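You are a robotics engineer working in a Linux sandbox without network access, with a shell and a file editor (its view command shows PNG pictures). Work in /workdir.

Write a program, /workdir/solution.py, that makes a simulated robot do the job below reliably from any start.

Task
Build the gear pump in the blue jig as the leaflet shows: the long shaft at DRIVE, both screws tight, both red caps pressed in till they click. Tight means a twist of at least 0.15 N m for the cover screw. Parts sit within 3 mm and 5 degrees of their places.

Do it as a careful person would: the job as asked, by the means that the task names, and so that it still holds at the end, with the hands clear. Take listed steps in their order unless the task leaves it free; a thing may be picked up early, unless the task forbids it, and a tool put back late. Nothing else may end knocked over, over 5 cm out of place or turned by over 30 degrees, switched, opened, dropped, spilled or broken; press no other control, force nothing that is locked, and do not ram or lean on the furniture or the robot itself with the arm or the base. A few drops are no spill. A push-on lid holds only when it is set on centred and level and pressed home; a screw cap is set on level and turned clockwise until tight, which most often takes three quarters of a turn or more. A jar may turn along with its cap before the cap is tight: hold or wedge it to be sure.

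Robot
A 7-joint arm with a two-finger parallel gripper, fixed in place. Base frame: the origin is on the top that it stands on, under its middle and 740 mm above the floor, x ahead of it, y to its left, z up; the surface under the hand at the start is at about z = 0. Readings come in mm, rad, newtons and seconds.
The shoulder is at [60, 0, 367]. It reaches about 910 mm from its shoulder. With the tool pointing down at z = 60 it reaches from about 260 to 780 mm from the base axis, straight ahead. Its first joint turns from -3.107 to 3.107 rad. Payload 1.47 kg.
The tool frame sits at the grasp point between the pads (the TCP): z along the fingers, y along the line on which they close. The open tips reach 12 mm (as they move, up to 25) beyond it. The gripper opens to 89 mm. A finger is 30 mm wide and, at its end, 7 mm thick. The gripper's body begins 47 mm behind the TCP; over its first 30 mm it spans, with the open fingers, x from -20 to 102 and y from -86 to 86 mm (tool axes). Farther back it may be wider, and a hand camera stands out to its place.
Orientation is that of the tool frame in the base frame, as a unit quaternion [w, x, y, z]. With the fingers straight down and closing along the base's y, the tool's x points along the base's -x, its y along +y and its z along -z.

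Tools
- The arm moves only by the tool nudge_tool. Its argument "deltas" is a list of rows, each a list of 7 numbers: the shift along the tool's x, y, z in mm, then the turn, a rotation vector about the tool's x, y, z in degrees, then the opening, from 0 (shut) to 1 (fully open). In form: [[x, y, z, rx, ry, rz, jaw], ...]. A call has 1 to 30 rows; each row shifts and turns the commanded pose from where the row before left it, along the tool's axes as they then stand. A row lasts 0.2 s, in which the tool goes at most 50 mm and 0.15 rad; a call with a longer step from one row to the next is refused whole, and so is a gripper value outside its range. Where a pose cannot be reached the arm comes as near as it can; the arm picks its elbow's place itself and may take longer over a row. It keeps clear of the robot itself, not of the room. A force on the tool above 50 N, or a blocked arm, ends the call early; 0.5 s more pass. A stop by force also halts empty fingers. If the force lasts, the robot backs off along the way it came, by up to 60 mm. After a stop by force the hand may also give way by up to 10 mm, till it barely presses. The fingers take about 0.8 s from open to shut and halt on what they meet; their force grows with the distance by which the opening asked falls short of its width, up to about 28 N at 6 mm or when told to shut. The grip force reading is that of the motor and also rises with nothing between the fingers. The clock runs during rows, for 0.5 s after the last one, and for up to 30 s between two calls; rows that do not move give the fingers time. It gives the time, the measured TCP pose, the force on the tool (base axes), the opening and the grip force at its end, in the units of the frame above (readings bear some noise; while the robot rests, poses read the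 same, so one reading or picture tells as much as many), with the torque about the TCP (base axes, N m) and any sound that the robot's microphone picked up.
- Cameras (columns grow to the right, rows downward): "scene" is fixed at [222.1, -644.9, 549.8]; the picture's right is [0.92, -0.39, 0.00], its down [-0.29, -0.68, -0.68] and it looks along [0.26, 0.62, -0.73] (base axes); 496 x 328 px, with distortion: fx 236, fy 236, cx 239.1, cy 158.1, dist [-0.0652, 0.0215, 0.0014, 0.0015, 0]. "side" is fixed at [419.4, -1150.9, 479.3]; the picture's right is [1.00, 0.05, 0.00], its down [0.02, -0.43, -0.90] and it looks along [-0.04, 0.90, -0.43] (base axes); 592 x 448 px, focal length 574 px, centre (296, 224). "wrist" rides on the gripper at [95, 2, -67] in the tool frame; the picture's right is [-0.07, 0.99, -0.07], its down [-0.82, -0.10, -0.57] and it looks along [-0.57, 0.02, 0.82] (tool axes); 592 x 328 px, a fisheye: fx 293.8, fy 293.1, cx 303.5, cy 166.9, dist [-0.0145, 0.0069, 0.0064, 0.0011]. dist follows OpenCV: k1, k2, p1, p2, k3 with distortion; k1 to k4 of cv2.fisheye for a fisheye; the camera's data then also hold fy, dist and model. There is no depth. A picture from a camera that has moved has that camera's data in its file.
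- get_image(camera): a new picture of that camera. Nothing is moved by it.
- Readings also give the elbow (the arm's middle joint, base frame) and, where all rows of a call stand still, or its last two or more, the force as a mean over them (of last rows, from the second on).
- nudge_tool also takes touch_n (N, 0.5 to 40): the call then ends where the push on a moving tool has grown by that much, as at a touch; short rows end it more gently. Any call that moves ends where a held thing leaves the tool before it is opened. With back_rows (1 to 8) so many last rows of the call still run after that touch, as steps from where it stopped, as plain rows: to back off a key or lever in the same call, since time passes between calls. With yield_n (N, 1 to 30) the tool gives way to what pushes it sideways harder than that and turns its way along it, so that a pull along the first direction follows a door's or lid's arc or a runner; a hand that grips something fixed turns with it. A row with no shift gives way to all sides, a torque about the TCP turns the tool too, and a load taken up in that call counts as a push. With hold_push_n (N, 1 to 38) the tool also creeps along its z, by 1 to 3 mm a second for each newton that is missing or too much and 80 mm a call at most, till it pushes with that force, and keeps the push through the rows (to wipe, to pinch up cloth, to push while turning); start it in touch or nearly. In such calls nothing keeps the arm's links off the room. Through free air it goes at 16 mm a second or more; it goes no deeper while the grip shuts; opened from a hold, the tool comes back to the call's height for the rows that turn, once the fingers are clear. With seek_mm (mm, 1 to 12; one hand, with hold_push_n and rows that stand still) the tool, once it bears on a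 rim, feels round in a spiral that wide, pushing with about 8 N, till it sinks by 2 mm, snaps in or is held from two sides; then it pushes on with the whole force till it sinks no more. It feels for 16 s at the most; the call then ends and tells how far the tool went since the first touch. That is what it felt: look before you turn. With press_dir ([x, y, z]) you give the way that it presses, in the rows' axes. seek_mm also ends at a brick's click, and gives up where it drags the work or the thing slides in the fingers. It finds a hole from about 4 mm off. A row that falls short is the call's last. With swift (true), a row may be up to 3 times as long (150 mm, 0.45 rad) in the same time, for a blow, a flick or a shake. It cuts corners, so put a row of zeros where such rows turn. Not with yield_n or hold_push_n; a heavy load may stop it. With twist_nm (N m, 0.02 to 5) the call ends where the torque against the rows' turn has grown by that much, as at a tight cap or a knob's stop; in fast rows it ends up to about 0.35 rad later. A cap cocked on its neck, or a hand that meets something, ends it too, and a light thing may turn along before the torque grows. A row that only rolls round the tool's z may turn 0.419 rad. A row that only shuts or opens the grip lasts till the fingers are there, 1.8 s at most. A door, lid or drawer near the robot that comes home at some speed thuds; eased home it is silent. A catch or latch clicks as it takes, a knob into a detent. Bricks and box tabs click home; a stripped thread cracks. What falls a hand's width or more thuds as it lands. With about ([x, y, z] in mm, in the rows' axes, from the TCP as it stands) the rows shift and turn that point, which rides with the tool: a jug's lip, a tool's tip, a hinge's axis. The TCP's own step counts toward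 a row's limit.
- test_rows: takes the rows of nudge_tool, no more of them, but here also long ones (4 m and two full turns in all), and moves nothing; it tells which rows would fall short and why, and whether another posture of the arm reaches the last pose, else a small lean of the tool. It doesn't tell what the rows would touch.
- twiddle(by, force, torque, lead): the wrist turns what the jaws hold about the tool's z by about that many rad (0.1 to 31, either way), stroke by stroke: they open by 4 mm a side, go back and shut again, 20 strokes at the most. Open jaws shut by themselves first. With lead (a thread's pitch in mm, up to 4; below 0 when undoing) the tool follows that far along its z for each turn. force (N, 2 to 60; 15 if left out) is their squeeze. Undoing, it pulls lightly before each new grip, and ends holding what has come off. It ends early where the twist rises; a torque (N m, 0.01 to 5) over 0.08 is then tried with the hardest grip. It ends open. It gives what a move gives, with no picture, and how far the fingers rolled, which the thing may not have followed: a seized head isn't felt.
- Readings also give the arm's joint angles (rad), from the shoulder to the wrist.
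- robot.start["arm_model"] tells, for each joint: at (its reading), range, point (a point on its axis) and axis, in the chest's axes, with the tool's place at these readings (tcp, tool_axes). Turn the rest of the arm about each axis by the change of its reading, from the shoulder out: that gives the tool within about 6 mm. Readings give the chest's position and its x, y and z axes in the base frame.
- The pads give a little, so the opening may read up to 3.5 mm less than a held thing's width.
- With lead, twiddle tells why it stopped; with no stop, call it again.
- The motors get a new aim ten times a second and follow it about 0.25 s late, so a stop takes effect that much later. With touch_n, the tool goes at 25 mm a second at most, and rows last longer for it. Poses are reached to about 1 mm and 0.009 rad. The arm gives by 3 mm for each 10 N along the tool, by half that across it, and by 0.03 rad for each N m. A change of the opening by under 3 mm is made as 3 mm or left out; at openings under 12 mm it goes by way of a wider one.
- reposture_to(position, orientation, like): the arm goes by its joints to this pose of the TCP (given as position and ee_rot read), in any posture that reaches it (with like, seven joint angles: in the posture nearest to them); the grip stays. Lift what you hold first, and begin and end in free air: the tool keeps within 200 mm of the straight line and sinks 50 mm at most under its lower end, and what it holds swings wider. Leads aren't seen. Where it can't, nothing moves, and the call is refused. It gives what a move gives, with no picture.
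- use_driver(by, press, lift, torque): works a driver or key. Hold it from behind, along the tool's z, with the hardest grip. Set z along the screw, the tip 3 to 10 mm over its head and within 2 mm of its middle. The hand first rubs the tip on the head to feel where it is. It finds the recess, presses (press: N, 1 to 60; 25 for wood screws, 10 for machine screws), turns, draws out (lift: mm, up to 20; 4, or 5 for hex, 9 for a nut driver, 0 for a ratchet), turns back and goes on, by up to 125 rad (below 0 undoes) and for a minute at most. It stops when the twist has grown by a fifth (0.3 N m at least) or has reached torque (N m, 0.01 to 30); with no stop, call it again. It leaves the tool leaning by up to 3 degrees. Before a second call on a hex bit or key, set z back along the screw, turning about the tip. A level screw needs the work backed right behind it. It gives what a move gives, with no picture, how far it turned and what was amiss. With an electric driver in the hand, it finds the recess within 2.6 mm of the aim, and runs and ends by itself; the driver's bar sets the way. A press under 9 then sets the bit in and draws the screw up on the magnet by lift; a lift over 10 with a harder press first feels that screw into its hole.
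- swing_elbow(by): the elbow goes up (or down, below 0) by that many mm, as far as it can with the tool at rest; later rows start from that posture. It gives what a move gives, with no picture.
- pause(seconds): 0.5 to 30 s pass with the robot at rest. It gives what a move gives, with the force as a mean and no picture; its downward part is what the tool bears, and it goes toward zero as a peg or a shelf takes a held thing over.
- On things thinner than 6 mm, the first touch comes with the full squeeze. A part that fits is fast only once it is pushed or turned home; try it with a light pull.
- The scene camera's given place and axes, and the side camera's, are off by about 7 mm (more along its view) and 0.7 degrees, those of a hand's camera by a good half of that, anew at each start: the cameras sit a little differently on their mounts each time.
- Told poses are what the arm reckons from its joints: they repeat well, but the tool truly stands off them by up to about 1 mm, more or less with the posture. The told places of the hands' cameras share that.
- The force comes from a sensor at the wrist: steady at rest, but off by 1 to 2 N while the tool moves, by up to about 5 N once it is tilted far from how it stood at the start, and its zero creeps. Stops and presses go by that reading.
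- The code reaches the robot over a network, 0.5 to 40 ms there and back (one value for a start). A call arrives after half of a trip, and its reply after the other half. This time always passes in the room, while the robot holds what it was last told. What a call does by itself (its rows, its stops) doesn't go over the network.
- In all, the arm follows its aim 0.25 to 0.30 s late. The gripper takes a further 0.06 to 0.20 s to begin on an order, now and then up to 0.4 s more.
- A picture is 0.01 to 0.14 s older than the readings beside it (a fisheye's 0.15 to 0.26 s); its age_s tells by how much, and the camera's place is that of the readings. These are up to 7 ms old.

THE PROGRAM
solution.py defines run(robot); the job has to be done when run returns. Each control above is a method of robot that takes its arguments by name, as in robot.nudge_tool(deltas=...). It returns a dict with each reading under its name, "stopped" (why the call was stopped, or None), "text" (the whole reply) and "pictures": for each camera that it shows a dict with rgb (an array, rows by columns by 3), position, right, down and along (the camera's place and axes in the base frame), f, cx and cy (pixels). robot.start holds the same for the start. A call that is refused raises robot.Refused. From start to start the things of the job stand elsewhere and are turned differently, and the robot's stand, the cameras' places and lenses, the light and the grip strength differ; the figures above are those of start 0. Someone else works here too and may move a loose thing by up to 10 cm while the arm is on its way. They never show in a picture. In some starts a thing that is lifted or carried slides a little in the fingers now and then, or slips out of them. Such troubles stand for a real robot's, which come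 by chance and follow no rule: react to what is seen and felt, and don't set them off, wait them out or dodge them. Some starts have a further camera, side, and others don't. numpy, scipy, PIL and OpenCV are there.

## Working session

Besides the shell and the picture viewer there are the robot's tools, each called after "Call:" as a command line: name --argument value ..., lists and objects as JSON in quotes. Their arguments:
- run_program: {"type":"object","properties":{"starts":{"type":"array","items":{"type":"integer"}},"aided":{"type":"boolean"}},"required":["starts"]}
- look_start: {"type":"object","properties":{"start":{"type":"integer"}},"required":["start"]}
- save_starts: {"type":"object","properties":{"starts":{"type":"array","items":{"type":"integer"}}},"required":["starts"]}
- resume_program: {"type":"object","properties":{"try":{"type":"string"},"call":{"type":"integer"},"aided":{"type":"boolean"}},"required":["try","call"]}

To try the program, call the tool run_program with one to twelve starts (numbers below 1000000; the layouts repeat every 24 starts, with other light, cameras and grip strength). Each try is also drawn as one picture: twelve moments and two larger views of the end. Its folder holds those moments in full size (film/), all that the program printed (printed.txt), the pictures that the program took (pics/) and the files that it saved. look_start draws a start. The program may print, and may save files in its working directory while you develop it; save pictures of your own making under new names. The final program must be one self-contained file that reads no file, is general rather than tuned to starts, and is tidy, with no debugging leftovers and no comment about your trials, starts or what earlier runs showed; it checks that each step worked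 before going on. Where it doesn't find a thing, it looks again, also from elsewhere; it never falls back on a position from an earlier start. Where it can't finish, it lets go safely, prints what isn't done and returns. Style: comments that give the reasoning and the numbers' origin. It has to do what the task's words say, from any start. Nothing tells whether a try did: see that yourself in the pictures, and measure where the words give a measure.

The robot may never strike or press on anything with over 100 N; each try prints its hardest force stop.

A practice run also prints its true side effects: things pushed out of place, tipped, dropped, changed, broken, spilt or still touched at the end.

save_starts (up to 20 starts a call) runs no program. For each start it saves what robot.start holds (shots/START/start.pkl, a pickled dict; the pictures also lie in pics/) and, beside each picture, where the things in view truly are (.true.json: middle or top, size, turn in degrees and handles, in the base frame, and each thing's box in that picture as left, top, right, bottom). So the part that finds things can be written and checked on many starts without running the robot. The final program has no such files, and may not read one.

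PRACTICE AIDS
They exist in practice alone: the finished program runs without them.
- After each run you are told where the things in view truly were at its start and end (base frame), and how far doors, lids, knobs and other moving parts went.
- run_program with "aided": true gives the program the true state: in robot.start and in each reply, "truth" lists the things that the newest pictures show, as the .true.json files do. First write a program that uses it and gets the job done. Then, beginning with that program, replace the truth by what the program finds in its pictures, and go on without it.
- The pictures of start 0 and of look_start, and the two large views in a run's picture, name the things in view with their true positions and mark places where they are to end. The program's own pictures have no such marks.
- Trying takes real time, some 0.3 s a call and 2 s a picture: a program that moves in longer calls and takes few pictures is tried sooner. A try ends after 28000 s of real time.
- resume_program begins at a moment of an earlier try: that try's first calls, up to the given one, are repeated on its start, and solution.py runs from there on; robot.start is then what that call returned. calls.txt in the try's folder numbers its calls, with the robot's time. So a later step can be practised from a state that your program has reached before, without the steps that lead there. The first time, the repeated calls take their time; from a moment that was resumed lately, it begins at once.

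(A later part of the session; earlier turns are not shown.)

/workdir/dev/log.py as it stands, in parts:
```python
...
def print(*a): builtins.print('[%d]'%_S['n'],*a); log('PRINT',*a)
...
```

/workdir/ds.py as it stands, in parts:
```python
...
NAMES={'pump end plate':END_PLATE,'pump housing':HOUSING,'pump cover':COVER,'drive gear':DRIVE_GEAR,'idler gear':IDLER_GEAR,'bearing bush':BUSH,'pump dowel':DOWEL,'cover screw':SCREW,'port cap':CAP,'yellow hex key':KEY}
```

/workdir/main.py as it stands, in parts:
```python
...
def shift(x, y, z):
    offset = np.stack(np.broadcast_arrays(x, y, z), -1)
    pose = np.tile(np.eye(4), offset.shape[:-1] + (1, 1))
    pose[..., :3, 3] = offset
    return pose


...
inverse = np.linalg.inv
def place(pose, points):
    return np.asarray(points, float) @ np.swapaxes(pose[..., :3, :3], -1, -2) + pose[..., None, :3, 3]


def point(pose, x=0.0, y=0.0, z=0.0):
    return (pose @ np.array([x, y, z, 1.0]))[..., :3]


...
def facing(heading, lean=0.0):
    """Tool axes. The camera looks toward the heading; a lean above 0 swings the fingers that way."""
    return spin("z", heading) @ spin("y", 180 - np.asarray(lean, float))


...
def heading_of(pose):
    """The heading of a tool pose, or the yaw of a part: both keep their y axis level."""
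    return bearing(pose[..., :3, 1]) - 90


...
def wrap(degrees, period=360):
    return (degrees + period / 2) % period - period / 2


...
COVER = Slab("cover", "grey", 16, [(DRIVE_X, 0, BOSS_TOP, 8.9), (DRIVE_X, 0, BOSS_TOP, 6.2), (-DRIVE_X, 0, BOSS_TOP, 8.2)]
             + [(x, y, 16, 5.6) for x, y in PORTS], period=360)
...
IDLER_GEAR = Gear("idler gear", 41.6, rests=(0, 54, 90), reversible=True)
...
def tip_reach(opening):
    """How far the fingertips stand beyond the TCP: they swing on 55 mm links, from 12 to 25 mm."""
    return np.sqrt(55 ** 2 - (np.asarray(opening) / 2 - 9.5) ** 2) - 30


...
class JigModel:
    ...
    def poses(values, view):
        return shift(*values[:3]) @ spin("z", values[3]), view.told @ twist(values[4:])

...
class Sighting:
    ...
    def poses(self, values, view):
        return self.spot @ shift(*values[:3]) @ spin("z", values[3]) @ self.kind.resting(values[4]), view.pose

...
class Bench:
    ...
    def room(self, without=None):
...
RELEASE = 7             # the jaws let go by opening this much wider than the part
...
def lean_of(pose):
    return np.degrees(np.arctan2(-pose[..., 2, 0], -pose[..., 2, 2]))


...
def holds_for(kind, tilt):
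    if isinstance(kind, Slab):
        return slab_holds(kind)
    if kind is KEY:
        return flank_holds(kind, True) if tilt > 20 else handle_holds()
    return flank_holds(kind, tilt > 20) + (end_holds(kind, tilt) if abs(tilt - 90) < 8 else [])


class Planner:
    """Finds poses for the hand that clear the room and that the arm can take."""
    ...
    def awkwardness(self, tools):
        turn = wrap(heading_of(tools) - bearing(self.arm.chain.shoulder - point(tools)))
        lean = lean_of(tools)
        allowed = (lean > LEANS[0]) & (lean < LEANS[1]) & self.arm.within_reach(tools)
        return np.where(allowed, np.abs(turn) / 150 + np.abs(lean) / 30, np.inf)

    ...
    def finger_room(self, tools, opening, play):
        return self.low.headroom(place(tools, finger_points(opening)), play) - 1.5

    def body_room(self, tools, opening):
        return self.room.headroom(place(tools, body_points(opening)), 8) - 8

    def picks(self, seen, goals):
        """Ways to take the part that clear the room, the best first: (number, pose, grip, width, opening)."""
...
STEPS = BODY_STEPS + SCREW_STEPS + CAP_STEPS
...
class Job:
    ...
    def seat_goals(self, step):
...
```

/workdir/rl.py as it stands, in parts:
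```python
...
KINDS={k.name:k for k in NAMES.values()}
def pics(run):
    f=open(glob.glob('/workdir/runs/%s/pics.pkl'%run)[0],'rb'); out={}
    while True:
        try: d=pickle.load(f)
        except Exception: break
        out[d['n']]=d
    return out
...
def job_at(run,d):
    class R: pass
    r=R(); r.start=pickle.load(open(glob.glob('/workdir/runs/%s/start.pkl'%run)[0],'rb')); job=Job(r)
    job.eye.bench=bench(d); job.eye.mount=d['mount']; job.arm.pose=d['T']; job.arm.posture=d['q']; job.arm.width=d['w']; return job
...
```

```bash
cd /workdir && cat > t13.py <<'E'
from rl import *
run=sys.argv[1]; D=pics(run); n=min(k for k in D if k>int(sys.argv[2])); job=job_at(run,D[n]); B=job.bench
step=STEPS[7]; part=[p for p in B.parts if p.kind is IDLER_GEAR][0]
P=Planner(job.arm,B.room(part)); w=12
for h in range(-180,180,6):
    row=[]
    for x in (-12,-10,-8,-4,0,4,8,10,12):
        t=B.pump@shift(*step.seat)@shift(0,0,step.kind.length-8)@facing(h)@shift(-x,0,-tip_reach(w))
        row.append('%5.1f/%5.1f'%(P.finger_room(t,w,1.6),P.finger_room(t,w+RELEASE,1.6)))
    if h<0: print(h,*row)
H=holds_for(IDLER_GEAR,0)[0]
top=place(inverse(H.grips),[[0,0,41.6]])[:,0]; l=lean_of(H.grips)
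print(sorted(set((round(a),round(b),round(25-c)) for a,(b,_,c) in zip(l,top) if abs(a)<15)))
E
python3 t13.py 030_start4 397
```

```text
-180  -7.9/ -8.0  -7.9/ -8.0  -7.9/ -8.0  -7.9/ -8.0  -7.9/ -8.0   2.1/  2.0 -35.5/  2.0 -35.5/  2.0 -35.5/  2.0
-174  -7.9/ -8.0  -7.9/ -8.0  -7.9/ -8.0  -7.9/ -8.0   2.1/  2.0 -35.5/  2.0 -35.5/-35.6 -35.5/-35.6 -35.5/-35.6
-168  -7.9/ -8.0  -7.9/ -8.0  -7.9/ -8.0  -7.9/ -8.0   2.1/  2.0 -35.5/-35.6 -35.5/-35.6 -35.5/-35.6 -35.5/-35.6
-162  -7.9/ -8.0  -7.9/ -8.0  -7.9/ -8.0  -7.9/ -8.0   2.1/  2.0 -35.5/-35.6 -35.5/-35.6 -35.5/-35.6 -35.5/-35.6
-156  -7.9/ -8.0  -7.9/ -8.0  -7.9/ -8.0  -7.9/  2.0   2.1/  2.0 -35.5/-35.6 -35.5/-35.6 -35.5/-35.6 -35.5/-35.6
-150  -7.9/ -8.0  -7.9/ -8.0  -7.9/  2.0   2.1/  2.0 -35.5/-35.6 -35.5/-35.6 -35.5/-35.6 -35.5/-35.6 -35.5/-35.6
-144  -7.9/  2.0  -7.9/  2.0  -7.9/  2.0   2.1/  2.0 -35.5/-35.6 -35.5/-35.6 -35.5/-35.6 -35.5/-35.6 -35.5/-35.6
-138  -7.9/  2.0  -7.9/  2.0  -7.9/  2.0   2.1/  2.0 -35.5/-35.6 -35.5/-35.6 -35.5/-35.6 -35.5/-35.6 -35.5/-35.6
-132  -7.9/ -8.0  -7.9/ -8.0  -7.9/ -8.0 -21.5/-35.6 -35.5/-35.6 -35.5/-35.6 -35.5/-35.6 -35.5/-35.6 -35.5/-35.6
-126  -7.9/ -8.0  -7.9/ -8.0  -7.9/ -8.0 -21.5/-35.6 -35.5/-35.6 -35.5/-35.6 -35.5/-35.6 -35.5/-35.6 -35.5/-35.6
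-120  -7.9/ -8.0  -7.9/ -8.0 -21.5/-21.6 -21.5/-35.6 -21.5/-35.6 -21.5/-35.6 -21.5/-35.6 -21.5/-35.6 -21.5/-35.6
-114  -7.9/-21.6 -21.5/-21.6 -21.5/-35.6 -21.5/-35.6 -21.5/-35.6 -21.5/-35.6 -21.5/-35.6 -21.5/-35.6 -21.5/-35.6
-108 -21.5/-21.6 -21.5/-21.6 -21.5/-35.6 -21.5/-35.6 -21.5/-35.6 -21.5/-35.6 -21.5/-35.6 -21.5/-21.6 -21.5/-35.6
-102 -21.5/-21.6 -21.5/-21.6 -21.5/-21.6 -21.5/-21.6 -21.5/-21.6 -21.5/-21.6 -21.5/-21.6 -21.5/-35.6 -21.5/-21.6
-96 -21.5/-21.6 -21.5/-21.6 -21.5/-21.6 -21.5/-21.6 -21.5/-21.6 -21.5/-21.6 -21.5/-21.6 -21.5/-21.6 -21.5/-21.6
-90 -21.5/-21.6 -21.5/-21.6 -21.5/-21.6 -21.5/-21.6 -21.5/-21.6 -21.5/-21.6 -21.5/-21.6 -21.5/-21.6 -21.5/-21.6
-84 -21.5/-21.6 -21.5/-21.6 -21.5/-21.6 -21.5/-21.6 -21.5/-21.6 -21.5/-21.6 -21.5/-21.6 -21.5/-21.6 -21.5/-21.6
-78 -21.5/-21.6 -21.5/-21.6 -21.5/-21.6 -21.5/-21.6 -21.5/-21.6 -21.5/-21.6 -21.5/-21.6 -21.5/-21.6 -21.5/-21.6
-72 -21.5/-35.6 -21.5/-21.6 -21.5/-35.6 -21.5/-21.6 -21.5/-21.6 -21.5/-35.6 -21.5/-35.6 -21.5/-21.6 -21.5/-21.6
-66 -21.5/-35.6 -21.5/-35.6 -21.5/-35.6 -21.5/-35.6 -21.5/-35.6 -21.5/-35.6 -21.5/-35.6 -21.5/-21.6   2.1/-21.6
-60 -21.5/-35.6 -21.5/-35.6 -21.5/-35.6 -21.5/-35.6 -21.5/-35.6 -21.5/-35.6 -21.5/-35.6   2.1/  2.0   2.1/  2.0
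-54 -21.5/-35.6 -35.5/-35.6 -21.5/-35.6 -21.5/-35.6 -35.5/-35.6 -21.5/-35.6   2.1/  2.0   2.1/  2.0   2.1/  2.0
-48 -35.5/-35.6 -35.5/-35.6 -35.5/-35.6 -35.5/-35.6 -35.5/-35.6 -21.5/-35.6   2.1/  2.0   2.1/  2.0   2.1/  2.0
-42 -35.5/-35.6 -35.5/-35.6 -35.5/-35.6 -35.5/-35.6 -35.5/-35.6 -21.5/  2.0   2.1/  2.0   2.1/  2.0   2.1/  2.0
-36 -35.5/-35.6 -35.5/-35.6 -35.5/-35.6 -35.5/-35.6 -35.5/-35.6   2.1/  2.0   2.1/  2.0   2.1/  2.0   2.1/  2.0
-30 -35.5/-35.6 -35.5/-35.6 -35.5/-35.6 -35.5/-35.6 -35.5/-35.6   2.1/  2.0   2.1/  2.0   2.1/  2.0   2.1/  2.0
-24 -35.5/-35.6 -35.5/-35.6 -35.5/-35.6 -35.5/-35.6 -35.5/-35.6   2.1/ -8.0   2.1/ -8.0   2.1/ -8.0   2.1/  2.0
-18 -35.5/-35.6 -35.5/-35.6 -35.5/-35.6 -35.5/-35.6   2.1/ -8.0   2.1/ -8.0   2.1/ -8.0   2.1/ -8.0   2.1/ -8.0
-12 -35.5/-35.6 -35.5/-35.6 -35.5/-35.6 -35.5/-35.6   2.1/ -8.0   2.1/ -8.0   2.1/ -8.0   2.1/ -8.0   2.1/ -8.0
-6 -35.5/-35.6 -35.5/-35.6 -35.5/-35.6 -35.5/  2.0  -7.9/ -8.0  -7.9/ -8.0  -7.9/ -8.0  -7.9/ -8.0  -7.9/ -8.0
[(-7, -9, 7), (-7, -7, 7), (-7, -5, 7), (0, -10, 7), (0, -10, 8), (0, -8, 7), (0, -8, 8), (0, -6, 7), (0, -6, 8), (0, -4, 7), (0, -4, 8), (0, -2, 7), (0, -2, 8), (0, 0, 7), (0, 0, 8), (0, 2, 7), (0, 2, 8), (0, 4, 7), (0, 4, 8), (0, 6, 7), (0, 6, 8), (0, 8, 7), (0, 8, 8), (0, 10, 7), (0, 10, 8), (7, 5, 7), (7, 7, 7), (7, 9, 7)]
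```

```bash
cd /workdir && cat > t13.py <<'E'
from rl import *
run=sys.argv[1]; D=pics(run); n=min(k for k in D if k>int(sys.argv[2])); job=job_at(run,D[n]); B=job.bench
step=STEPS[7]; part=[p for p in B.parts if p.kind is IDLER_GEAR][0]
P=Planner(job.arm,B.room(part)); w=12
G=job.seat_goals(step)
for i,(number,pose,grip,width,opening) in enumerate(P.picks(part.seen,G)):
    tools=G.poses@grip
    print(number,point(inverse(grip),z=41.6),width,opening); print(wrap(heading_of(tools)-heading_of(B.jig)),P.finger_room(tools,width,1.6),P.finger_room(tools,width+7,1.6),P.body_room(tools,19),P.awkwardness(tools),sep='\n')
    if i>1: break
E
python3 t13.py 030_start4 397
```

```text
(0, np.int64(14), 18) [-0.    0.   16.89] 12.0 22.0
[  95.58  131.58  167.58 -156.42 -120.42  -84.42  -48.42  -12.42   23.58   59.58]
[-21.5 -35.5   2.1   2.1 -21.5 -21.5 -35.5   2.1   2.1 -21.5]
[-21.61 -35.61  -8.01   1.99 -35.61 -21.61 -35.61  -8.01   1.99 -35.61]
[-4.11 -4.11 -4.11 -4.11 -4.11 -4.11 -4.11 -4.11 -4.11 -4.11]
[0.56 0.32 0.08 0.16 0.4  0.64 0.88 1.12 1.04 0.8 ]
(0, np.int64(14), 27) [-0.   -0.   16.89] 12.0 22.0
[ 104.58  140.58  176.58 -147.42 -111.42  -75.42  -39.42   -3.42   32.58   68.58]
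[-21.5 -35.5  -7.9 -35.5 -21.5 -21.5 -35.5  -7.9 -35.5 -21.5]
[-35.61 -35.61  -8.01 -35.61 -35.61 -35.61 -35.61  -8.01 -35.61 -35.61]
[-4.11 -4.11 -4.11 -4.11 -4.11 -4.11 -4.11 -4.11 -4.11 -4.11]
[0.5  0.26 0.02 0.22 0.46 0.7  0.94 1.18 0.98 0.74]
(0, np.int64(14), 9) [-0.    0.   16.89] 12.0 22.0
[  86.58  122.58  158.58 -165.42 -129.42  -93.42  -57.42  -21.42   14.58   50.58]
[-21.5 -21.5   2.1   2.1 -35.5 -21.5 -21.5   2.1   2.1 -35.5]
[-21.61 -35.61  -8.01   1.99 -35.61 -21.61 -35.61  -8.01   1.99 -35.61]
[-4.11 -4.11 -4.11 -4.11 -4.11 -4.11 -4.11 -4.11 -4.11 -4.11]
[0.62 0.38 0.14 0.1  0.34 0.58 0.82 1.06 1.1  0.86]
```

```bash
cd /workdir && W=170 ./ev 030_start6 440 880 | grep -v RECOG | cut -d' ' -f2,4- | sed 's/TURN //; s/depth/d/; s/twist/t/'
```

```text
445 MOVE screw 0s seat=(33, -16, 12) pick h180 l-0 place h-179 l0 w13.0 open23.0 short5.2 [-0. 0. 9.9] [33.6 -16.3 17.]
457 GRIP screw tip moved [0. 0. 0.] rot [0. 0. -0.] q 0.51
457 PUMP False [0.6 -0.8 -0. 0.6] slid [0.7 -0.8] q 0.00
462 LOWERED screw calls 5 off [-0.4 0.9 -0.2 -0.1 0.4 0.2]
467 TAMP screw 4.8
471 PUMP True [-0.2 0.1 -0. 0.5] slid [-0.2 0.1] q 0.77
479 MOVE screw 1s seat=None pick h-174 l-14 place h-114 l-14 w48.0 open58.0 short-0.0 [-6.5 23.9 18.2] [-21.9 -120.5 -6.1]
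491 GRIP screw tip moved [0. 0. 0.] rot [-0. 0. -0.] q 0.88
503 MOVE screw 0s seat=(-33, 16, 12) pick h156 l1 place h161 l-84 w13.0 open23.0 short8.1 [4. -0. 18.5] [-33.4 15.8 17.]
520 GRIP screw tip moved [0. 0. 0.] rot [-0. -0. -0.] q 0.39
520 PUMP False [-1.2 -0.1 -0.1 0.7] slid [-1.3 -0.1] q 0.00
524 LOWERED screw calls 4 off [0.2 -0.3 -0.3 -0. 0.1 0.4]
531 TAMP screw 4.5
535 PUMP True [-0.2 0.5 0.1 0.4] slid [-0.2 0.5] q 0.75
547 TAMP screw 4.6
550 TAMP screw 4.7
560 GRIP hex key tip moved [0. 0. 0.] rot [0. 0. 0.] q 0.93
564 60 yaw -60 d 3.4 t -0.01 F [0.5 -1.2 -0.9] tip [0. 0.] head [32.9 -15.3 64.4] 
565 60 yaw -120 d 5.2 t 0.00 F [0.4 -1.4 3.1] tip [-0. -0.] head [33.1 -16.1 64.2] 
566 60 yaw -180 d 5.3 t 0.01 F [0.2 -0.7 3.3] tip [0.3 -0.3] head [32.8 -15.8 64.] 
567 60 yaw -240 d 5.3 t -0.00 F [0.6 1.3 2.1] tip [0.5 -0.2] head [32.7 -15.8 63.8] 
573 60 yaw -60 d 5.4 t 0.01 F [-0.5 -0.4 4.7] tip [0.4 -0.1] head [32.7 -15.8 63.6] 
574 60 yaw -120 d 5.3 t -0.00 F [-0.6 0.7 4.6] tip [0.4 -0.2] head [32.7 -15.9 63.4] 
575 60 yaw -180 d 5.3 t 0.00 F [-0.4 0. 4.8] tip [0.4 -0.2] head [32.7 -15.9 63.1] 
576 60 yaw -240 d 5.3 t 0.01 F [1.3 0. 2.5] tip [0.4 -0.1] head [32.6 -16. 62.9] 
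583 60 yaw -60 d 5.4 t 0.00 F [0. -0.9 3.3] tip [0.4 -0.1] head [32.6 -16. 62.7] 
584 60 yaw -121 d 5.2 t 0.00 F [-0.1 -0.6 4.8] tip [0.5 -0.1] head [32.7 -16. 62.5] 
585 60 yaw -180 d 5.2 t -0.00 F [-0.3 0.4 3.7] tip [0.5 -0.1] head [32.7 -16. 62.3] 
586 60 yaw -241 d 5.3 t -0.01 F [0.4 0. 3.] tip [0.5 -0.1] head [32.6 -16. 62.1] 
591 60 yaw -60 d 1.7 t 0.00 F [-0.5 -0.8 3.4] tip [0.5 -0.] head [32.6 -16. 62.1] 
596 60 yaw -60 d -3.0 t -0.01 F [-0.2 0. 3.8] tip [0.5 2.] head [32.6 -16. 62.1] 
600 60 yaw -60 d -2.1 t -0.02 F [1.6 -0.5 2.3] tip [0.5 -2.] head [32.6 -16. 62.1] 
606 60 yaw -60 d -2.9 t -0.01 F [-0.7 0.9 4.3] tip [0.5 4.] head [32.6 -16. 62.1] 
611 60 yaw -60 d -2.8 t -0.01 F [0.4 -0.3 3.] tip [0.5 -4.] head [32.6 -16. 62.1] 
617 60 yaw -60 d -2.8 t -0.01 F [0. -0.1 3.8] tip [2.9 -0.] head [32.6 -16. 62.1] 
623 60 yaw -60 d -2.9 t 0.00 F [-0.7 -1.2 3.1] tip [-1.9 -0.] head [32.6 -16. 62.1] 
629 60 yaw -60 d -4.2 t 0.00 F [-0.6 1. 5.2] tip [2.2 1.6] head [32.6 -16. 62.1] 
633 60 yaw -60 d -0.9 t 0.01 F [3. -1.2 -1.6] tip [-1.2 -1.7] head [32.6 -16. 62.1] 
637 60 yaw -60 d -4.0 t 0.00 F [0. -0.6 3.6] tip [2.2 -1.7] head [32.6 -16. 62.1] 
641 60 yaw -60 d 1.0 t 0.02 F [-1. -1.7 0.7] tip [-1.2 1.6] head [32.6 -16. 62.1] 
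647 60 yaw -60 d -3.7 t 0.01 F [0. -0.3 3.1] tip [0.5 6.] head [32.6 -16. 62.1] 
651 60 yaw -60 d -3.6 t 0.01 F [0.4 -1.1 3.] tip [0.5 -6.] head [32.6 -16. 62.1] 
657 60 yaw -60 d -3.6 t 0.01 F [-0.1 -0.2 3.1] tip [0.5 8.] head [32.6 -16. 62.1] 
661 60 yaw -60 d -1.6 t 0.01 F [0. -0.2 -0.6] tip [0.5 -8.] head [32.6 -16. 62.1] 
662 PRINT tightening the screws: the key does not find the screw's socket
667 GRIP hex key tip moved [-2.7 0.6 3.7] rot [0. -1.4 -0.] q 0.96
671 LOWERED hex key calls 4 off [-0.8 0.3 -1.2 0.2 0.2 0.1]
685 TAMP screw 1.1
688 TAMP screw 4.8
698 GRIP hex key tip moved [0. 0. 0.] rot [0. 0. -0.] q 0.94
704 60 yaw -60 d 3.7 t 0.02 F [1.1 -2.6 -0.5] tip [0. 0.] head [32.9 -15.3 60.9] 
705 60 yaw -120 d 4.5 t 0.01 F [1.7 -1.2 0.3] tip [0. 0.] head [33.2 -16. 60.7] 
706 60 yaw -180 d 5.4 t 0.01 F [0.4 -1.4 2.6] tip [0.5 -0.3] head [32.8 -15.7 60.5] 
707 60 yaw -240 d 5.4 t 0.01 F [-0.3 -1. 3.4] tip [0.4 -0.1] head [32.8 -15.8 60.3] 
713 60 yaw -60 d 5.5 t 0.00 F [0.6 -0.7 5.] tip [0.3 -0.] head [32.7 -15.9 60.1] 
714 60 yaw -120 d 5.5 t 0.02 F [1.6 -0.3 2.5] tip [0.4 -0.1] head [32.8 -16. 59.9] 
715 60 yaw -180 d 5.4 t 0.00 F [0.1 -0.2 3.5] tip [0.4 -0.2] head [32.8 -16.1 59.6] 
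716 60 yaw -240 d 5.6 t 0.01 F [-0.7 -0.2 3.5] tip [0.5 -0.1] head [32.7 -16.1 59.4] 
723 60 yaw -54 d 0.2 t 0.01 F [0.4 -0.9 0.5] tip [0.4 -0.1] head [32.7 -16.2 59.4] stopped in row 10: the torque 
729 60 yaw -60 d -4.8 t 0.02 F [0.1 0.5 3.9] tip [0.4 1.9] head [32.7 -16.2 59.4] 
735 60 yaw -60 d -4.6 t 0.01 F [0.2 -0.2 4.4] tip [0.4 -2.1] head [32.7 -16.2 59.4] 
741 60 yaw -60 d -4.3 t 0.00 F [-0.5 0.7 4.2] tip [0.4 3.9] head [32.7 -16.2 59.4] 
747 60 yaw -53 d -0.6 t 0.02 F [0.3 0.3 -0.5] tip [0.4 -4.1] head [32.7 -16.2 59.4] stopped in row 10: the torque 
752 60 yaw -60 d -4.5 t 0.01 F [-0.1 0.3 3.6] tip [2.8 -0.1] head [32.7 -16.2 59.4] 
758 60 yaw -60 d -4.1 t 0.02 F [-1.3 -1.1 3.7] tip [-2. -0.1] head [32.7 -16.2 59.4] 
764 60 yaw -60 d -4.3 t 0.02 F [-0.7 1. 5.2] tip [2.1 1.6] head [32.7 -16.2 59.4] 
770 60 yaw -60 d -4.3 t 0.01 F [-1.3 -0.9 3.6] tip [-1.3 -1.8] head [32.7 -16.2 59.4] 
775 60 yaw -60 d -4.1 t 0.02 F [-0.9 0.2 3.4] tip [2.1 -1.8] head [32.7 -16.2 59.4] 
781 60 yaw -60 d -4.1 t 0.01 F [-2. 0. 4.6] tip [-1.3 1.6] head [32.7 -16.2 59.4] 
785 60 yaw -60 d 1.0 t 0.01 F [-0.8 0.1 3.8] tip [0.4 5.9] head [32.7 -16.2 59.4] 
791 60 yaw -60 d 0.5 t 0.00 F [0.7 0.1 -0.8] tip [0.4 -6.1] head [32.7 -16.2 59.4] 
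796 60 yaw -60 d 1.6 t 0.01 F [-0.5 0.3 3.] tip [0.4 7.9] head [32.7 -16.2 59.4] 
801 60 yaw -60 d 1.7 t 0.02 F [-0.4 1.6 3.5] tip [0.4 -8.1] head [32.7 -16.2 59.4] 
802 PRINT tightening the screws: the key does not find the screw's socket
807 GRIP hex key tip moved [13.2 0.5 8.1] rot [-0. 7.5 0.] q 0.96
871 PRINT tightening the screws: it hangs 17.5 mm above its seat
871 PRINT tightening the screws: the arm cannot reach the pose
871 PRINT tightening the screws: the arm cannot reach the pose
871 PRINT tightening the screws: the arm cannot reach the pose
871 PRINT Stopped: tightening the screws: no success in 6 attempts. Not done: screw, screw, cap, cap.
871 PRINT putting the part down: the arm cannot reach the pose
871 PRINT putting the part down: the arm cannot reach the pose
```

```bash
cd /workdir && W=200 ./lg 030_start6 576 600 | sed 's/tighten_screws\/drive\/tighten\///' ; W=200 ./lg 030_start6 716 729 | sed 's/tighten_screws\/drive\/tighten\///'; ls runs/030_start6/film runs/030_start6/pics | head -30
```

```text
 576 815.2 turn [32.3 -15.4 178.] F [1.3 0. 2.5] Tz 0.01 w 18.0 
 576 815.2 TURN 60 yaw -240 depth 5.3 twist 0.01 F [1.3 0. 2.5] tip [0.4 -0.1] head [32.6 -16. 62.9] 
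 577 816.5 lift_off [31.3 -15.6 187.] F [0. -0.1 -0.6] Tz -0.01 w 18.0 
 578 823.1 set_down [34.2 -15.4 187.6] F [0.1 -0.1 -0.6] Tz 0.00 w 18.0 
 579 824.0 set_down [34.4 -15.7 187.5] F [-0.1 -0.2 -0.6] Tz -0.01 w 18.0 
 580 825.0 set_down/settle [33.1 -16.1 186.4] F [-0.1 0.1 -0.5] Tz -0.01 w 18.0 
 581 826.0 set_down/settle [34.2 -16.6 186.] F [-0.1 0. -0.5] Tz -0.01 w 18.0 
 582 827.9 set_down/feel [33. -16.6 178.1] F [-0.3 0. 0.3] Tz -0.01 w 18.0 stopped in row 6: the force on the tool changed by as much as was asked; the commanded pose now 
 583 830.6 turn [31.9 -17.3 177.7] F [0. -0.9 3.3] Tz 0.00 w 18.0 
 583 830.6 TURN 60 yaw -60 depth 5.4 twist 0.00 F [0. -0.9 3.3] tip [0.4 -0.1] head [32.6 -16. 62.7] 
 584 833.4 turn [30.7 -16.8 177.6] F [-0.1 -0.6 4.8] Tz 0.00 w 18.0 
 584 833.4 TURN 60 yaw -121 depth 5.2 twist 0.00 F [-0.1 -0.6 4.8] tip [0.5 -0.1] head [32.7 -16. 62.5] 
 585 836.1 turn [30.7 -16.3 177.4] F [-0.3 0.4 3.7] Tz 0.00 w 18.0 
 585 836.1 TURN 60 yaw -180 depth 5.2 twist -0.00 F [-0.3 0.4 3.7] tip [0.5 -0.1] head [32.7 -16. 62.3] 
 586 838.9 turn [31.7 -15.8 177.1] F [0.4 0. 3.] Tz -0.01 w 18.0 
 586 838.9 TURN 60 yaw -241 depth 5.3 twist -0.01 F [0.4 0. 3.] tip [0.5 -0.1] head [32.6 -16. 62.1] 
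 587 840.3 lift_off [31.3 -15.9 185.7] F [-0.1 -0.1 -0.7] Tz -0.02 w 18.0 
 588 846.9 set_down [33.6 -16.6 187.3] F [-0.1 -0.1 -0.8] Tz -0.01 w 18.0 
 589 848.0 set_down [33.8 -16.3 186.8] F [-0.2 -0.1 -0.6] Tz -0.02 w 18.0 
 590 849.7 set_down/feel [33.9 -16.5 180.8] F [-0.4 0. 0.5] Tz 0.00 w 18.0 stopped in row 6: the force on the tool changed by as much as was asked; the commanded pose now 
 591 852.5 turn [32.6 -17.3 180.7] F [-0.5 -0.8 3.4] Tz 0.00 w 18.0 
 591 852.5 TURN 60 yaw -60 depth 1.7 twist 0.00 F [-0.5 -0.8 3.4] tip [0.5 -0.] head [32.6 -16. 62.1] 
 592 853.6 lift_off [31.4 -17.3 185.4] F [0.3 -0.2 -0.3] Tz -0.02 w 18.0 
 593 856.2 set_down [32.9 -14.1 186.3] F [0. -0.2 -0.7] Tz -0.02 w 18.0 
 594 857.2 set_down/settle [32.5 -15.2 186.2] F [0. -0.2 -0.6] Tz -0.02 w 18.0 
 595 858.3 set_down/feel [32.6 -15. 185.5] F [-0.1 0. 0.2] Tz -0.01 w 18.0 stopped in row 3: the force on the tool changed by as much as was asked; the commanded pose now 
 596 861.1 turn [32.5 -15.4 185.4] F [-0.2 0. 3.8] Tz -0.01 w 18.0 
 596 861.1 TURN 60 yaw -60 depth -3.0 twist -0.01 F [-0.2 0. 3.8] tip [0.5 2.] head [32.6 -16. 62.1] 
 597 862.0 lift_off [31.8 -15.4 185.5] F [0.2 -0.4 0.7] Tz 0.00 w 18.0 
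 598 864.6 set_down [35.2 -17.9 186.] F [0. -0.4 -0.7] Tz -0.01 w 18.0 
 599 865.6 set_down/feel [35.8 -17.9 185.4] F [-0.1 -0.1 0.3] Tz -0.01 w 18.0 stopped in row 3: the force on the tool changed by as much as was asked; the commanded pose n
 600 868.4 turn [31. -18.4 184.5] F [1.6 -0.5 2.3] Tz -0.02 w 18.0 
 600 868.4 TURN 60 yaw -60 depth -2.1 twist -0.02 F [1.6 -0.5 2.3] tip [0.5 -2.] head [32.6 -16. 62.1] 
 716 1063.6 turn [32.6 -14.5 174.5] F [-0.7 -0.2 3.5] Tz 0.01 w 18.0 
 716 1063.6 TURN 60 yaw -240 depth 5.6 twist 0.01 F [-0.7 -0.2 3.5] tip [0.5 -0.1] head [32.7 -16.1 59.4] 
 717 1064.9 lift_off [32.3 -14. 183.7] F [-0.1 -0.3 -0.6] Tz -0.01 w 18.0 
 718 1071.6 set_down [33.8 -17.1 184.7] F [0.1 -0.5 -0.4] Tz 0.01 w 18.0 
 719 1072.6 set_down [33.8 -17.1 184.7] F [-0.1 -0.5 0.2] Tz 0.00 w 18.0 
 720 1073.6 set_down/settle [34.5 -17.2 182.3] F [-0.6 -0.2 -0.6] Tz 0.01 w 18.0 
 721 1074.5 set_down/settle [34.7 -16.9 182.6] F [-2.2 -1.4 -1.7] Tz 0.02 w 18.0 
 722 1075.6 set_down/feel [34.7 -16.8 182.6] F [-1.7 -1.2 -0.3] Tz 0.02 w 18.0 stopped in row 3: the force on the tool changed by as much as was asked; the commanded pose 
 723 1078.2 turn [31.2 -19.4 179.8] F [0.4 -0.9 0.5] Tz 0.01 w 18.0 stopped in row 10: the torque grew by the amount asked; the commanded pose is now the measured one
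 723 1078.2 TURN 60 yaw -54 depth 0.2 twist 0.01 F [0.4 -0.9 0.5] tip [0.4 -0.1] head [32.7 -16.2 59.4] stopped in row 10: the torque 
 724 1079.4 lift_off [31.3 -19.2 185.] F [0. -0.5 -0.6] Tz 0.01 w 18.0 
 725 1081.8 set_down [32.5 -15.8 185.4] F [-0.3 -0.3 -0.7] Tz 0.00 w 18.0 
 726 1082.7 set_down/settle [33.1 -14.7 184.7] F [-0.5 0.4 3.1] Tz 0.00 w 18.0 
 727 1083.7 set_down/settle [33.7 -15.8 184.4] F [-1.2 0.6 7.1] Tz 0.01 w 18.0 
 728 1084.7 set_down/feel [33.5 -16. 184.4] F [-0.5 0. 1.] Tz 0.01 w 18.0 stopped in row 2: the force on the tool changed by as much as was asked; the commanded pose now l
 729 1087.5 turn [33. -17.2 184.8] F [0.1 0.5 3.9] Tz 0.02 w 18.0 
 729 1087.5 TURN 60 yaw -60 depth -4.8 twist 0.02 F [0.1 0.5 3.9] tip [0.4 1.9] head [32.7 -16.2 59.4] 
runs/030_start6/film:
00_0s.png
01_39s.png
02_79s.png
03_162s.png
04_228s.png
05_314s.png
06_434s.png
07_601s.png
08_780s.png
09_963s.png
10_1128s.png
11_1295s.png

runs/030_start6/pics:
000_scene.json
000_scene.png
000_side.json
000_side.png
000_wrist.json
000_wrist.png
005_wrist.json
005_wrist.png
008_wrist.json
008_wrist.png
013_wrist.json
013_wrist.png
018_wrist.json
018_wrist.png
022_wrist.json
```

```bash
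cd /workdir && cat > t14.py <<'E'
from rl import *
INV={v.name:k for k,v in NAMES.items()}
for run in sys.argv[1:]:
    D=pics(run); out=[]
    for n,d in D.items():
        if d['held'] and d['truth']:
            K=KINDS[d['held'][0]]; pose=d['T']@inverse(d['held'][1][1]); mid=point(pose,z=K.length/2 if K is not COVER else 8.8)
            c=[np.array(t['middle']) for t in d['truth'] if t['name']==INV[K.name]]
            if not c: continue
            e=min((x-mid for x in c),key=np.linalg.norm)@d['T'][:3,:3]
            out.append('%d %s l%.0f%s'%(n,K.name[:5],lean_of(d['T']),np.round(e).astype(int)) if np.linalg.norm(e)>2.2 else '.')
    print(run,' '.join(out))
E
python3 - <<'E'
from rl import *
D=pics('030_start6'); d=D[667]; print(type(d['truth']), str(d['truth'])[:600]); print(NAMES.keys())
E
```

```text
<class 'list'> [{'name': 'pump end plate', 'centre': [353.0, -299.0, 11.0], 'size': [92.0, 54.0, 18.0], 'yaw': 136.0, 'tilt': 0, 'foot_top_z': [2.0, 20.0]}, {'name': 'pump housing', 'centre': [353.0, -299.0, 29.0], 'size': [92.0, 54.0, 18.0], 'yaw': -44.0, 'tilt': 0, 'foot_top_z': [20.0, 38.0]}, {'name': 'drive gear', 'centre': [344.0, -290.0, 42.0], 'size': [30.0, 29.0, 68.0], 'yaw': -124.0, 'tilt': 0, 'foot_top_z': [8.0, 76.0]}, {'name': 'idler gear', 'centre': [362.0, -308.0, 29.0], 'size': [30.0, 29.0, 42.0], 'yaw': 129.0, 'tilt': 0, 'foot_top_z': [8.0, 50.0]}, {'name': 'pump cover', 'centre': [353.0, -2
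dict_keys(['pump end plate', 'pump housing', 'pump cover', 'drive gear', 'idler gear', 'bearing bush', 'pump dowel', 'cover screw', 'port cap', 'yellow hex key'])
```

```bash
cd /workdir && sed -i "s/t\['middle'\]/t['centre']/" t14.py && python3 t14.py 030_start{0,1,2,4,5,6,7,8,10,12,13}
```

```text
030_start0 . . . . . . . . . . . . 560 screw l1[-2 -1  1] . . . . . .
030_start1 . . . . . . . . 453 idler l-0[-1  0  3] . . . . . 809 hex k l-5[ 1 -1  3] . . 991 hex k l-5[-1  0  3] . . . 1127 hex k l-6[3 0 0] . 1275 hex k l-6[ 0 -4  9] .
030_start2 . . . . . . . . . . . . 568 screw l0[ 1 -1 -2] . 721 hex k l-4[ 2 -1 -1] 766 hex k l-4[ 0  1 -2] 811 hex k l-6[-3  0 -2] 894 hex k l-6[-2  1 -2] . . . . .
030_start4 . . . . . . . . . . . . . . . . . . . . . . . . . 837 idler l0[ 2  0 -1] . . . . . . . . . . . . . 1184 idler l-0[2 1 1] . . . . . . . . . . . . . . . .
030_start5 . . . . . . . . . . . . . . . . . . . . . . . . . . . . . . . . . . . . . . . . . . . . . . . . . . . . . . .
030_start6 . . . . . . . . . . . . . . 667 hex k l-6[-1  0  5] . 807 hex k l-7[ 6 -1  8]
030_start7 . . . . . . . 429 idler l-28[-2  1  4] . . . .
030_start8 . . . . . . . . 537 idler l-0[ 3  0 -3] . . . . . . . . . . . . . . . . . . . . . . . . . . . . . . . . . . . . . . . . . .
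030_start10 . . . . . . . . . . . . . . 821 hex k l-2[1 1 4] . 963 hex k l-2[ 1 -1 -1] . . 1107 hex k l-2[ 3 -3  4]
030_start12 . . . . . . . . . . . . . . 562 idler l-0[-2  1  1] . . . . 716 idler l0[-2  2  0] . . 787 idler l-0[-1  2 -1] . . . . . . . 974 idler l0[-2  1  1] . . . . . . . . . . . . . . . . . . . . .
030_start13 . . . 231 dowel l1[ 0 -1 -2] 273 dowel l0[ 0  0 -2] .
```

```bash
cd /workdir && for r in 0 1 2 4 6 7 8 10 13; do echo == $r; W=200 ./ev 030_start$r 0 $([ $r = 4 -o $r = 8 ] && echo 560 || echo 1400)| grep -E "GRIP" | grep -v "moved \[-*0\. -*0\. -*0\.\]" | cut -d' ' -f1,2,4- | sed 's/tip moved//'; done
```

```text
== 0
 100 GRIP end plate  [0.3 -0.3 1.3] rot [0. 0. 0.] q 0.67
== 1
 303 GRIP dowel  [-0.2 0.1 -2.5] rot [0. 0.1 0.] q 0.37
 453 GRIP idler gear  [-1.4 0.5 3.5] rot [-0. -1.1 3.4] q 0.65
 684 GRIP hex key  [-2.2 0.4 -0.6] rot [-0. -1.6 0.] q 0.94
 809 GRIP hex key  [-0.2 0.1 3.8] rot [0. 0.1 -0.] q 0.92
 845 GRIP hex key  [-1.3 0.3 2.] rot [-0. -0.9 0.] q 0.95
 991 GRIP hex key  [-1.1 0.9 3.3] rot [0. 0.2 -0.] q 0.93
1040 1536.7 hex key  [-0.8 1. -0.9] rot [-0. -0.7 0.] q 0.87
1110 1644.9 hex key  [-2.5 0.8 -0.7] rot [-0. -1.7 0.] q 0.89
1127 1668.8 hex key  [1.6 0. 0.4] rot [0. -0.2 -0.] q 0.92
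1164 1724.1 hex key  [-3.3 1.4 -0.5] rot [0. -1.9 -0.] q 0.87
1275 1937.5 hex key  [0.4 -0.7 9.2] rot [0. 0.9 -0.] q 0.90
== 2
 321 GRIP dowel  [1.4 0.1 -1.3] rot [-0. 2.3 -0.] q 0.47
 766 GRIP hex key  [-3.5 1. -1.1] rot [-0. -2.1 0.] q 0.93
 811 GRIP hex key  [-4.2 1.2 -0.6] rot [-0. 0.2 0.] q 0.84
 894 GRIP hex key  [-3.4 1.6 -0.3] rot [-0. 0.4 0.] q 0.93
== 4
 366 GRIP drive gear  [-5.2 0.5 2.2] rot [-7.2 -0.6 1.6] q 0.36
 457 GRIP idler gear  [-1.3 -0.1 0.5] rot [-0.3 -1.5 16.7] q 0.69
 507 GRIP idler gear  [-1.5 0.4 0.4] rot [-0.1 -1.5 6.7] q 0.67
 556 GRIP idler gear  [-1.2 -0.6 0.5] rot [-0.1 -1.1 16.9] q 0.64
== 6
 90 GRIP end plate  [0.4 0.6 1.2] rot [0. 0.1 0.] q 0.75
 210 GRIP dowel  [-1.3 -0.1 -0.2] rot [0. -0.3 0.] q 0.57
 667 GRIP hex key  [-2.7 0.6 3.7] rot [0. -1.4 -0.] q 0.96
 807 GRIP hex key  [13.2 0.5 8.1] rot [-0. 7.5 0.] q 0.96
== 7
 317 GRIP housing  [0. 0.6 0.7] rot [0. -0.7 -0.3] q 0.76
 497 GRIP idler gear  [-1.2 0.4 0.4] rot [0.4 -2.6 -16.5] q 0.66
 534 GRIP cover  [0.5 0.6 0.8] rot [0. -0.8 -0.2] q 0.87
== 8
 537 GRIP idler gear  [6.5 -0.2 -3.2] rot [0.7 11. 7.2] q 0.74
== 10
 388 GRIP dowel  [0.1 0.2 -1.6] rot [-0. 0.1 0.] q 0.60
 821 GRIP hex key  [-0.3 0.3 4.4] rot [0. -0.7 -0.] q 0.94
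1107 1603.0 hex key  [0.6 -0.1 6.1] rot [-0. 0.9 0.] q 0.89
== 13
 231 GRIP dowel  [-1.6 -0.1 -0.6] rot [0. -0.2 0.] q 0.64
 273 GRIP dowel  [0.4 -0. -2.5] rot [-0. 0.2 -0.] q 0.69
```

```bash
cd /workdir && cat > tv <<'E'
#!/bin/bash
W=170 ./ev $1 $2 $3 | grep -v RECOG | sed -E 's/^ //; s/^([0-9]+) [0-9.]+ /\1 /; s/TURN //; s/depth/d/; s/twist/t/; s/ F \[[^]]*\]//; s/stopped in row.*/STOP/; s/^[0-9]+ 60 yaw//; s/ head \[([^ ]+ [^ ]+) [^]]*\]/ h\1/; s/ t -?0.0[0-2]//' | tr '\n' '|' | sed -E 's/\|([0-9]+ [A-Z])/\n\1/g'; echo
E
chmod +x tv; ./tv 030_start2 615 1110; echo; ./tv 030_start10 660 1000
```

```text
 -60 d 3.2 tip [-0. 1.] h31.8 -17.3 | -120 d 5.0 tip [-0. 1.] h31.7 -18.6 | -180 d 5.9 tip [0.6 -0.9] h32.2 -16.5 | -240 d 6.4 tip [0.6 -1.3] h32.4 -16.3 | -60 d 1.3 tip [0.6 -3.3] h32.4 -16.3 | -60 d 1.5 tip [0.6 2.7] h32.4 -16.3 | -60 d 1.4 tip [0.6 -5.3] h32.4 -16.3 | -60 d 1.6 tip [3. -1.3] h32.4 -16.3 | -60 d 1.6 tip [-1.8 -1.3] h32.4 -16.3 | -60 d 1.5 tip [2.3 0.4] h32.4 -16.3 | -60 d 1.3 tip [-1.1 -3.] h32.4 -16.3 | -60 d 3.0 tip [2.3 -3.] h32.4 -16.3 | -120 d 3.8 tip [2.3 -3.] h32.2 -14.5 | -180 d 4.1 tip [1.1 -1.9] h32.7 -16.1 | -240 d 4.4 tip [0.9 -1.6] h32.6 -16.5 | -60 d 6.5 tip [0.9 -1.7] h32.7 -16.4 | -60 d 1.6 tip [-0.8 0.] h32.7 -16.4 | -60 d 1.6 tip [0.9 4.3] h32.7 -16.4 | -60 d 1.5 tip [0.9 -7.7] h32.7 -16.4 | -60 d 4.3 tip [0.9 6.3] h32.7 -16.4 | -120 d 5.8 tip [0.9 6.3] h31. -14.8 | -180 d 7.7 tip [-1.2 5.5] h33.4 -15.1 | -60 d 2.4 tip [-1.2 -2.5] h33.4 -15.1 | -120 d 3.0 tip [-1.2 -2.5] h34.5 -17.1 | -180 d 5.9 tip [0.5 -2.3] h32.8 -16.4 | -240 d 5.7 tip [0.9 -2.2] h32.5 -16.2 | -60 d 5.8 tip [0.9 -2.1] h32.5 -16.2 | -120 d 5.9 tip [0.9 -2.1] h32.5 -16.2 | -180 d 6.2 tip [1. -2.] h32.5 -16.2 
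716 PRINT tightening the screws: the key does not find the screw's socket
721 GRIP hex key tip moved [0. 0. 0.] rot [0. 0. -0.] q 0.90
740 LOWERED hex key calls 19 off [-0.4 0.9 -0.1 -0. -0.5 0.1]
753 TAMP screw 1.2
756 TAMP screw 4.7
766 GRIP hex key tip moved [-3.5 1. -1.1] rot [-0. -2.1 0.] q 0.93| -60 d 1.2 tip [0. 0.] h32.5 -17.3 | -60 d 1.1 tip [0. 2.] h32.5 -17.3 | -60 d 2.0 tip [0. -2.] h32.5 -17.3 | -120 d 2.4 tip [-0. -2.] h32.1 -18.6 | -180 d 2.3 tip [1.2 -3.6] h31.8 -16.5 | -240 d 2.2 tip [1.2 -4.2] h32.3 -16.2 | -60 d 2.1 tip [1.2 -4.4] h32.5 -16.2 | -120 d 2.4 tip [1.1 -4.5] h32.5 -16.3 | -180 d 4.3 tip [1.1 -4.6] h32.5 -16.3 | -240 d 5.3 tip [1.2 -4.6] h32.5 -16.3 | -61 d 5.1 tip [1.2 -4.6] h32.5 -16.3 | -120 d 5.2 tip [1.2 -4.6] h32.5 -16.3 | -133 d 5.2 tip [1.2 -4.6] h32.5 -16.4 STOP|803 6 yaw -138 d 5.2 t 0.24 tip [1.2 -4.6] h32.5 -16.4 |804 6 yaw -145 d 5.1 t 0.30 tip [1.2 -4.6] h32.5 -16.4 
811 GRIP hex key tip moved [-4.2 1.2 -0.6] rot [-0. 0.2 0.] q 0.84| -60 d 0.6 tip [0. 0.] h-33.5 14.9 | -60 d 0.9 tip [0. 2.] h-33.5 14.9 | -60 d 2.0 tip [0. -2.] h-33.5 14.9 | -120 d 2.9 tip [-0. -2.] h-32.9 13.6 | -180 d 5.2 tip [1.3 -3.7] h-33.8 15.6 | -240 d 5.5 tip [1.4 -4.1] h-33.6 16. | -61 d 2.5 tip [1.4 -4.3] h-33.5 16.1 | -120 d 2.7 tip [1.4 -4.4] h-33.5 16. | -180 d 4.2 tip [1.4 -4.4] h-33.5 16. | -240 d 5.2 tip [1.5 -4.4] h-33.5 16. | -60 d 5.0 tip [1.5 -4.4] h-33.5 16. | -120 d 5.0 tip [1.5 -4.4] h-33.5 16. | -180 d 5.2 tip [1.5 -4.4] h-33.5 16. | -240 d 5.3 tip [1.5 -4.4] h-33.5 16. | -60 d 5.2 tip [1.6 -4.4] h-33.5 16. | -120 d 5.0 tip [1.6 -4.4] h-33.5 16. | -180 d 5.0 tip [1.6 -4.4] h-33.5 15.9 | -240 d 5.1 tip [1.6 -4.4] h-33.5 15.9 | -60 d 5.2 tip [1.6 -4.4] h-33.5 15.9 | -120 d 5.2 tip [1.6 -4.4] h-33.5 15.8 | -180 d 5.1 tip [1.6 -4.4] h-33.5 15.8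 | -240 d 5.1 tip [1.6 -4.4] h-33.5 15.8 | -60 d 5.0 tip [1.6 -4.4] h-33.5 15.8 | -120 d 4.9 tip [1.6 -4.4] h-33.5 15.8 | -180 d 5.0 tip [1.6 -4.4] h-33.5 15.8 | -240 d 5.0 tip [1.6 -4.4] h-33.5 15.8 | -60 d 5.2 tip [1.6 -4.3] h-33.5 15.7 | -120 d 5.2 t 0.04 tip [1.6 -4.4] h-33.5 15.7 | -132 d 4.9 tip [1.6 -4.4] h-33.5 15.7 STOP|886 6 yaw -137 d 5.0 t 0.23 tip [1.6 -4.4] h-33.5 15.7 |887 6 yaw -143 d 4.9 t 0.35 tip [1.6 -4.4] h-33.5 15.7 
894 GRIP hex key tip moved [-3.4 1.6 -0.3] rot [-0. 0.4 0.] q 0.93
925 LOWERED hex key calls 31 off [0.3 2.5 -12. 0.2 -0.3 -0.3]
931 TAMP screw -0.1
934 TAMP screw -0.1
951 MOVE cap 1s seat=None pick h74 l14 place h-136 l14 w20.0 open30.0 short-0.0 [1. 10. 21.] [-6.9 -122.8 -2.]
966 GRIP cap tip moved [0. 0. 0.] rot [-0. -0. 0.] q 0.76
978 MOVE cap 1s seat=(0, -17.4, 44) pick h134 l-1 place h-90 l-91 w16.0 open26.0 short1.3 [-2. 0. 18.1] [-0.5 -18.6 45.3]
994 GRIP cap tip moved [0. 0. 0.] rot [0. -0. 0.] q 0.63
994 PUMP False [-0.4 -0.3 -0. -0.2] slid [-0.4 -0.3] q 0.00
999 LOWERED cap calls 5 off [0.4 0.2 -0.2 -0.2 0.2 -0.2]
1010 MOVE cap 0s seat=(0, 17.4, 44) pick h110 l-0 place h-142 l0 w16.0 open26.0 short-0.0 [-6. 0. 15.] [-0.4 16.2 45.3]
1020 GRIP cap tip moved [0. 0. 0.] rot [-0. -0. 0.] q 0.65
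1020 PUMP True [-1.5 -1.3 -1.5 -1.3] slid [-0.8 -0.6] q 0.76
1025 LOWERED cap calls 5 off [0.5 -0.3 -0.2 0. 0.1 0.2]
1035 TAMP cap -0.7
1038 PUMP True [-0.9 -1. -0. -0.6] slid [-0.9 -1.] q 0.72
1046 MOVE cap 3s seat=None pick h102 l1 place h-33 l1 w16.0 open26.0 short-0.0 [-6. 0. 19.1] [-8.4 -124.6 -2.]
1059 GRIP cap tip moved [0. 0. 0.] rot [0. 0. -0.] q 0.62
1071 MOVE cap 0s seat=(0, -17.4, 44) pick h147 l-1 place h-91 l-91 w16.0 open26.0 short1.3 [-2. -0. 19.1] [-1.1 -18.4 45.3]
1086 GRIP cap tip moved [0. 0. 0.] rot [-0. 0. 0.] q 0.70
1086 PUMP False [-0.7 -0.3 -0. -0.4] slid [-0.7 -0.3] q 0.00
1092 LOWERED cap calls 6 off [-0.2 0.1 -0.6 -0. 0.2 -0.2]
1102 TAMP cap -0.1
1107 PUMP True [-0.8 -1.2 -0. -0.5] slid [-0.8 -1.2] q 0.69
1107 PRINT The pump is built.|

665 TAMP screw 5.2
669 PUMP True [-1.1 -0. 0. 0.2] slid [-1.1 -0.] q 0.72
681 TAMP screw 5.0
684 TAMP screw 5.1
696 GRIP hex key tip moved [0. 0. 0.] rot [0. -0. 0.] q 0.57| -60 d -0.5 tip [0. 0.] h32. -15.9 | -60 d -0.5 tip [0. 2.] h32. -15.9 | -60 d 2.9 tip [0. -2.] h32. -15.9 | -120 d 4.1 t 0.03 tip [-0. -2.] h32.2 -15.2 | -180 d 4.1 tip [-0.6 -1.8] h32.8 -15.6 | -240 d 4.1 t 0.03 tip [-0.8 -1.4] h32.8 -16. | -60 d 4.1 tip [-0.9 -1.4] h32.8 -16.1 | -120 d 4.3 tip [-1. -1.3] h32.8 -16.1 | -180 d 4.2 t 0.03 tip [-0.9 -1.4] h32.7 -16.1 | -240 d 4.3 t 0.03 tip [-0.9 -1.4] h32.7 -16.1 | -60 d 4.2 tip [-0.9 -1.4] h32.8 -16.1 | -120 d 4.2 tip [-0.9 -1.5] h32.8 -16.1 | -180 d 4.2 tip [-0.8 -1.5] h32.9 -16.1 | -240 d 4.3 t 0.03 tip [-0.8 -1.5] h32.8 -16.1 | -60 d 4.1 tip [-0.7 -1.5] h32.8 -16.1 | -120 d 4.3 tip [-0.7 -1.5] h32.8 -16.1 | -180 d 4.2 tip [-0.7 -1.5] h32.8 -16.1 | -240 d 4.3 tip [-0.7 -1.5] h32.8 -16.1 | -60 d 1.0 t 0.03 tip [-0.7 -1.4] h32.7 -16.1 | -60 d -3.7 tip [-0.7 2.6] h32.7 -16.1 | -60 d -3.9 tip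 [-0.7 -5.4] h32.7 -16.1 | -60 d -3.6 tip [1.7 -1.4] h32.7 -16.1 | -60 d -3.8 tip [-3.1 -1.4] h32.7 -16.1 | -60 d -3.7 tip [1. 0.3] h32.7 -16.1 | -60 d -3.7 tip [-2.4 -3.1] h32.7 -16.1 | -60 d -3.6 tip [1. -3.1] h32.7 -16.1 | -60 d -3.6 tip [-2.4 0.3] h32.7 -16.1 | -60 d -3.6 tip [-0.7 4.6] h32.7 -16.1 | -60 d -3.4 tip [-0.7 -7.4] h32.7 -16.1 | -60 d -1.3 tip [-0.7 6.6] h32.7 -16.1 | -60 d -3.3 tip [-0.7 -9.4] h32.7 -16.1 
816 PRINT tightening the screws: the key does not find the screw's socket
821 GRIP hex key tip moved [-0.3 0.3 4.4] rot [0. -0.7 -0.] q 0.94
842 LOWERED hex key calls 21 off [-0.2 1. -0.5 0.2 -0.3 0.2]
856 TAMP screw 1.5
859 TAMP screw 5.1
870 GRIP hex key tip moved [0. 0. 0.] rot [-0. -0. 0.] q 0.88| -60 d 1.2 tip [0. 0.] h32. -15.9 | -60 d 1.1 tip [0. 2.] h32. -15.9 | -60 d 6.3 tip [0. -2.] h32. -15.9 | -60 d 1.3 tip [0. 4.] h32. -15.9 | -60 d 1.3 tip [0. -4.] h32. -15.9 | -60 d 1.4 tip [2.4 0.] h32. -15.9 | -60 d 1.5 tip [-2.4 -0.] h32. -15.9 | -60 d 1.4 tip [1.7 1.7] h32. -15.9 | -61 d 1.5 tip [-1.7 -1.7] h32. -15.9 | -60 d 4.2 tip [1.7 -1.7] h32. -15.9 | -120 d 5.6 tip [1.7 -1.7] h31.7 -15.8 | -180 d 6.4 tip [0.8 -1.6] h32.6 -16. | -60 d 1.6 tip [-0.9 0.1] h32.6 -16. | -60 d 1.7 tip [0.8 4.4] h32.6 -16. | -60 d 1.5 tip [0.8 -7.6] h32.6 -16. | -60 d 1.7 t 0.03 tip [0.8 6.4] h32.6 -16. | -60 d 1.7 tip [0.8 -9.6] h32.6 -16. 
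958 PRINT tightening the screws: the key does not find the screw's socket
963 GRIP hex key tip moved [0. 0. 0.] rot [-0. -0. 0.] q 0.75
971 LOWERED hex key calls 8 off [-1. 0.7 0.4 -0.1 -0. -0.6]
985 TAMP screw 0.2
988 TAMP screw 5.0
1000 GRIP hex key tip moved [0. 0. 0.] rot [0. 0. 0.] q 0.90|
```

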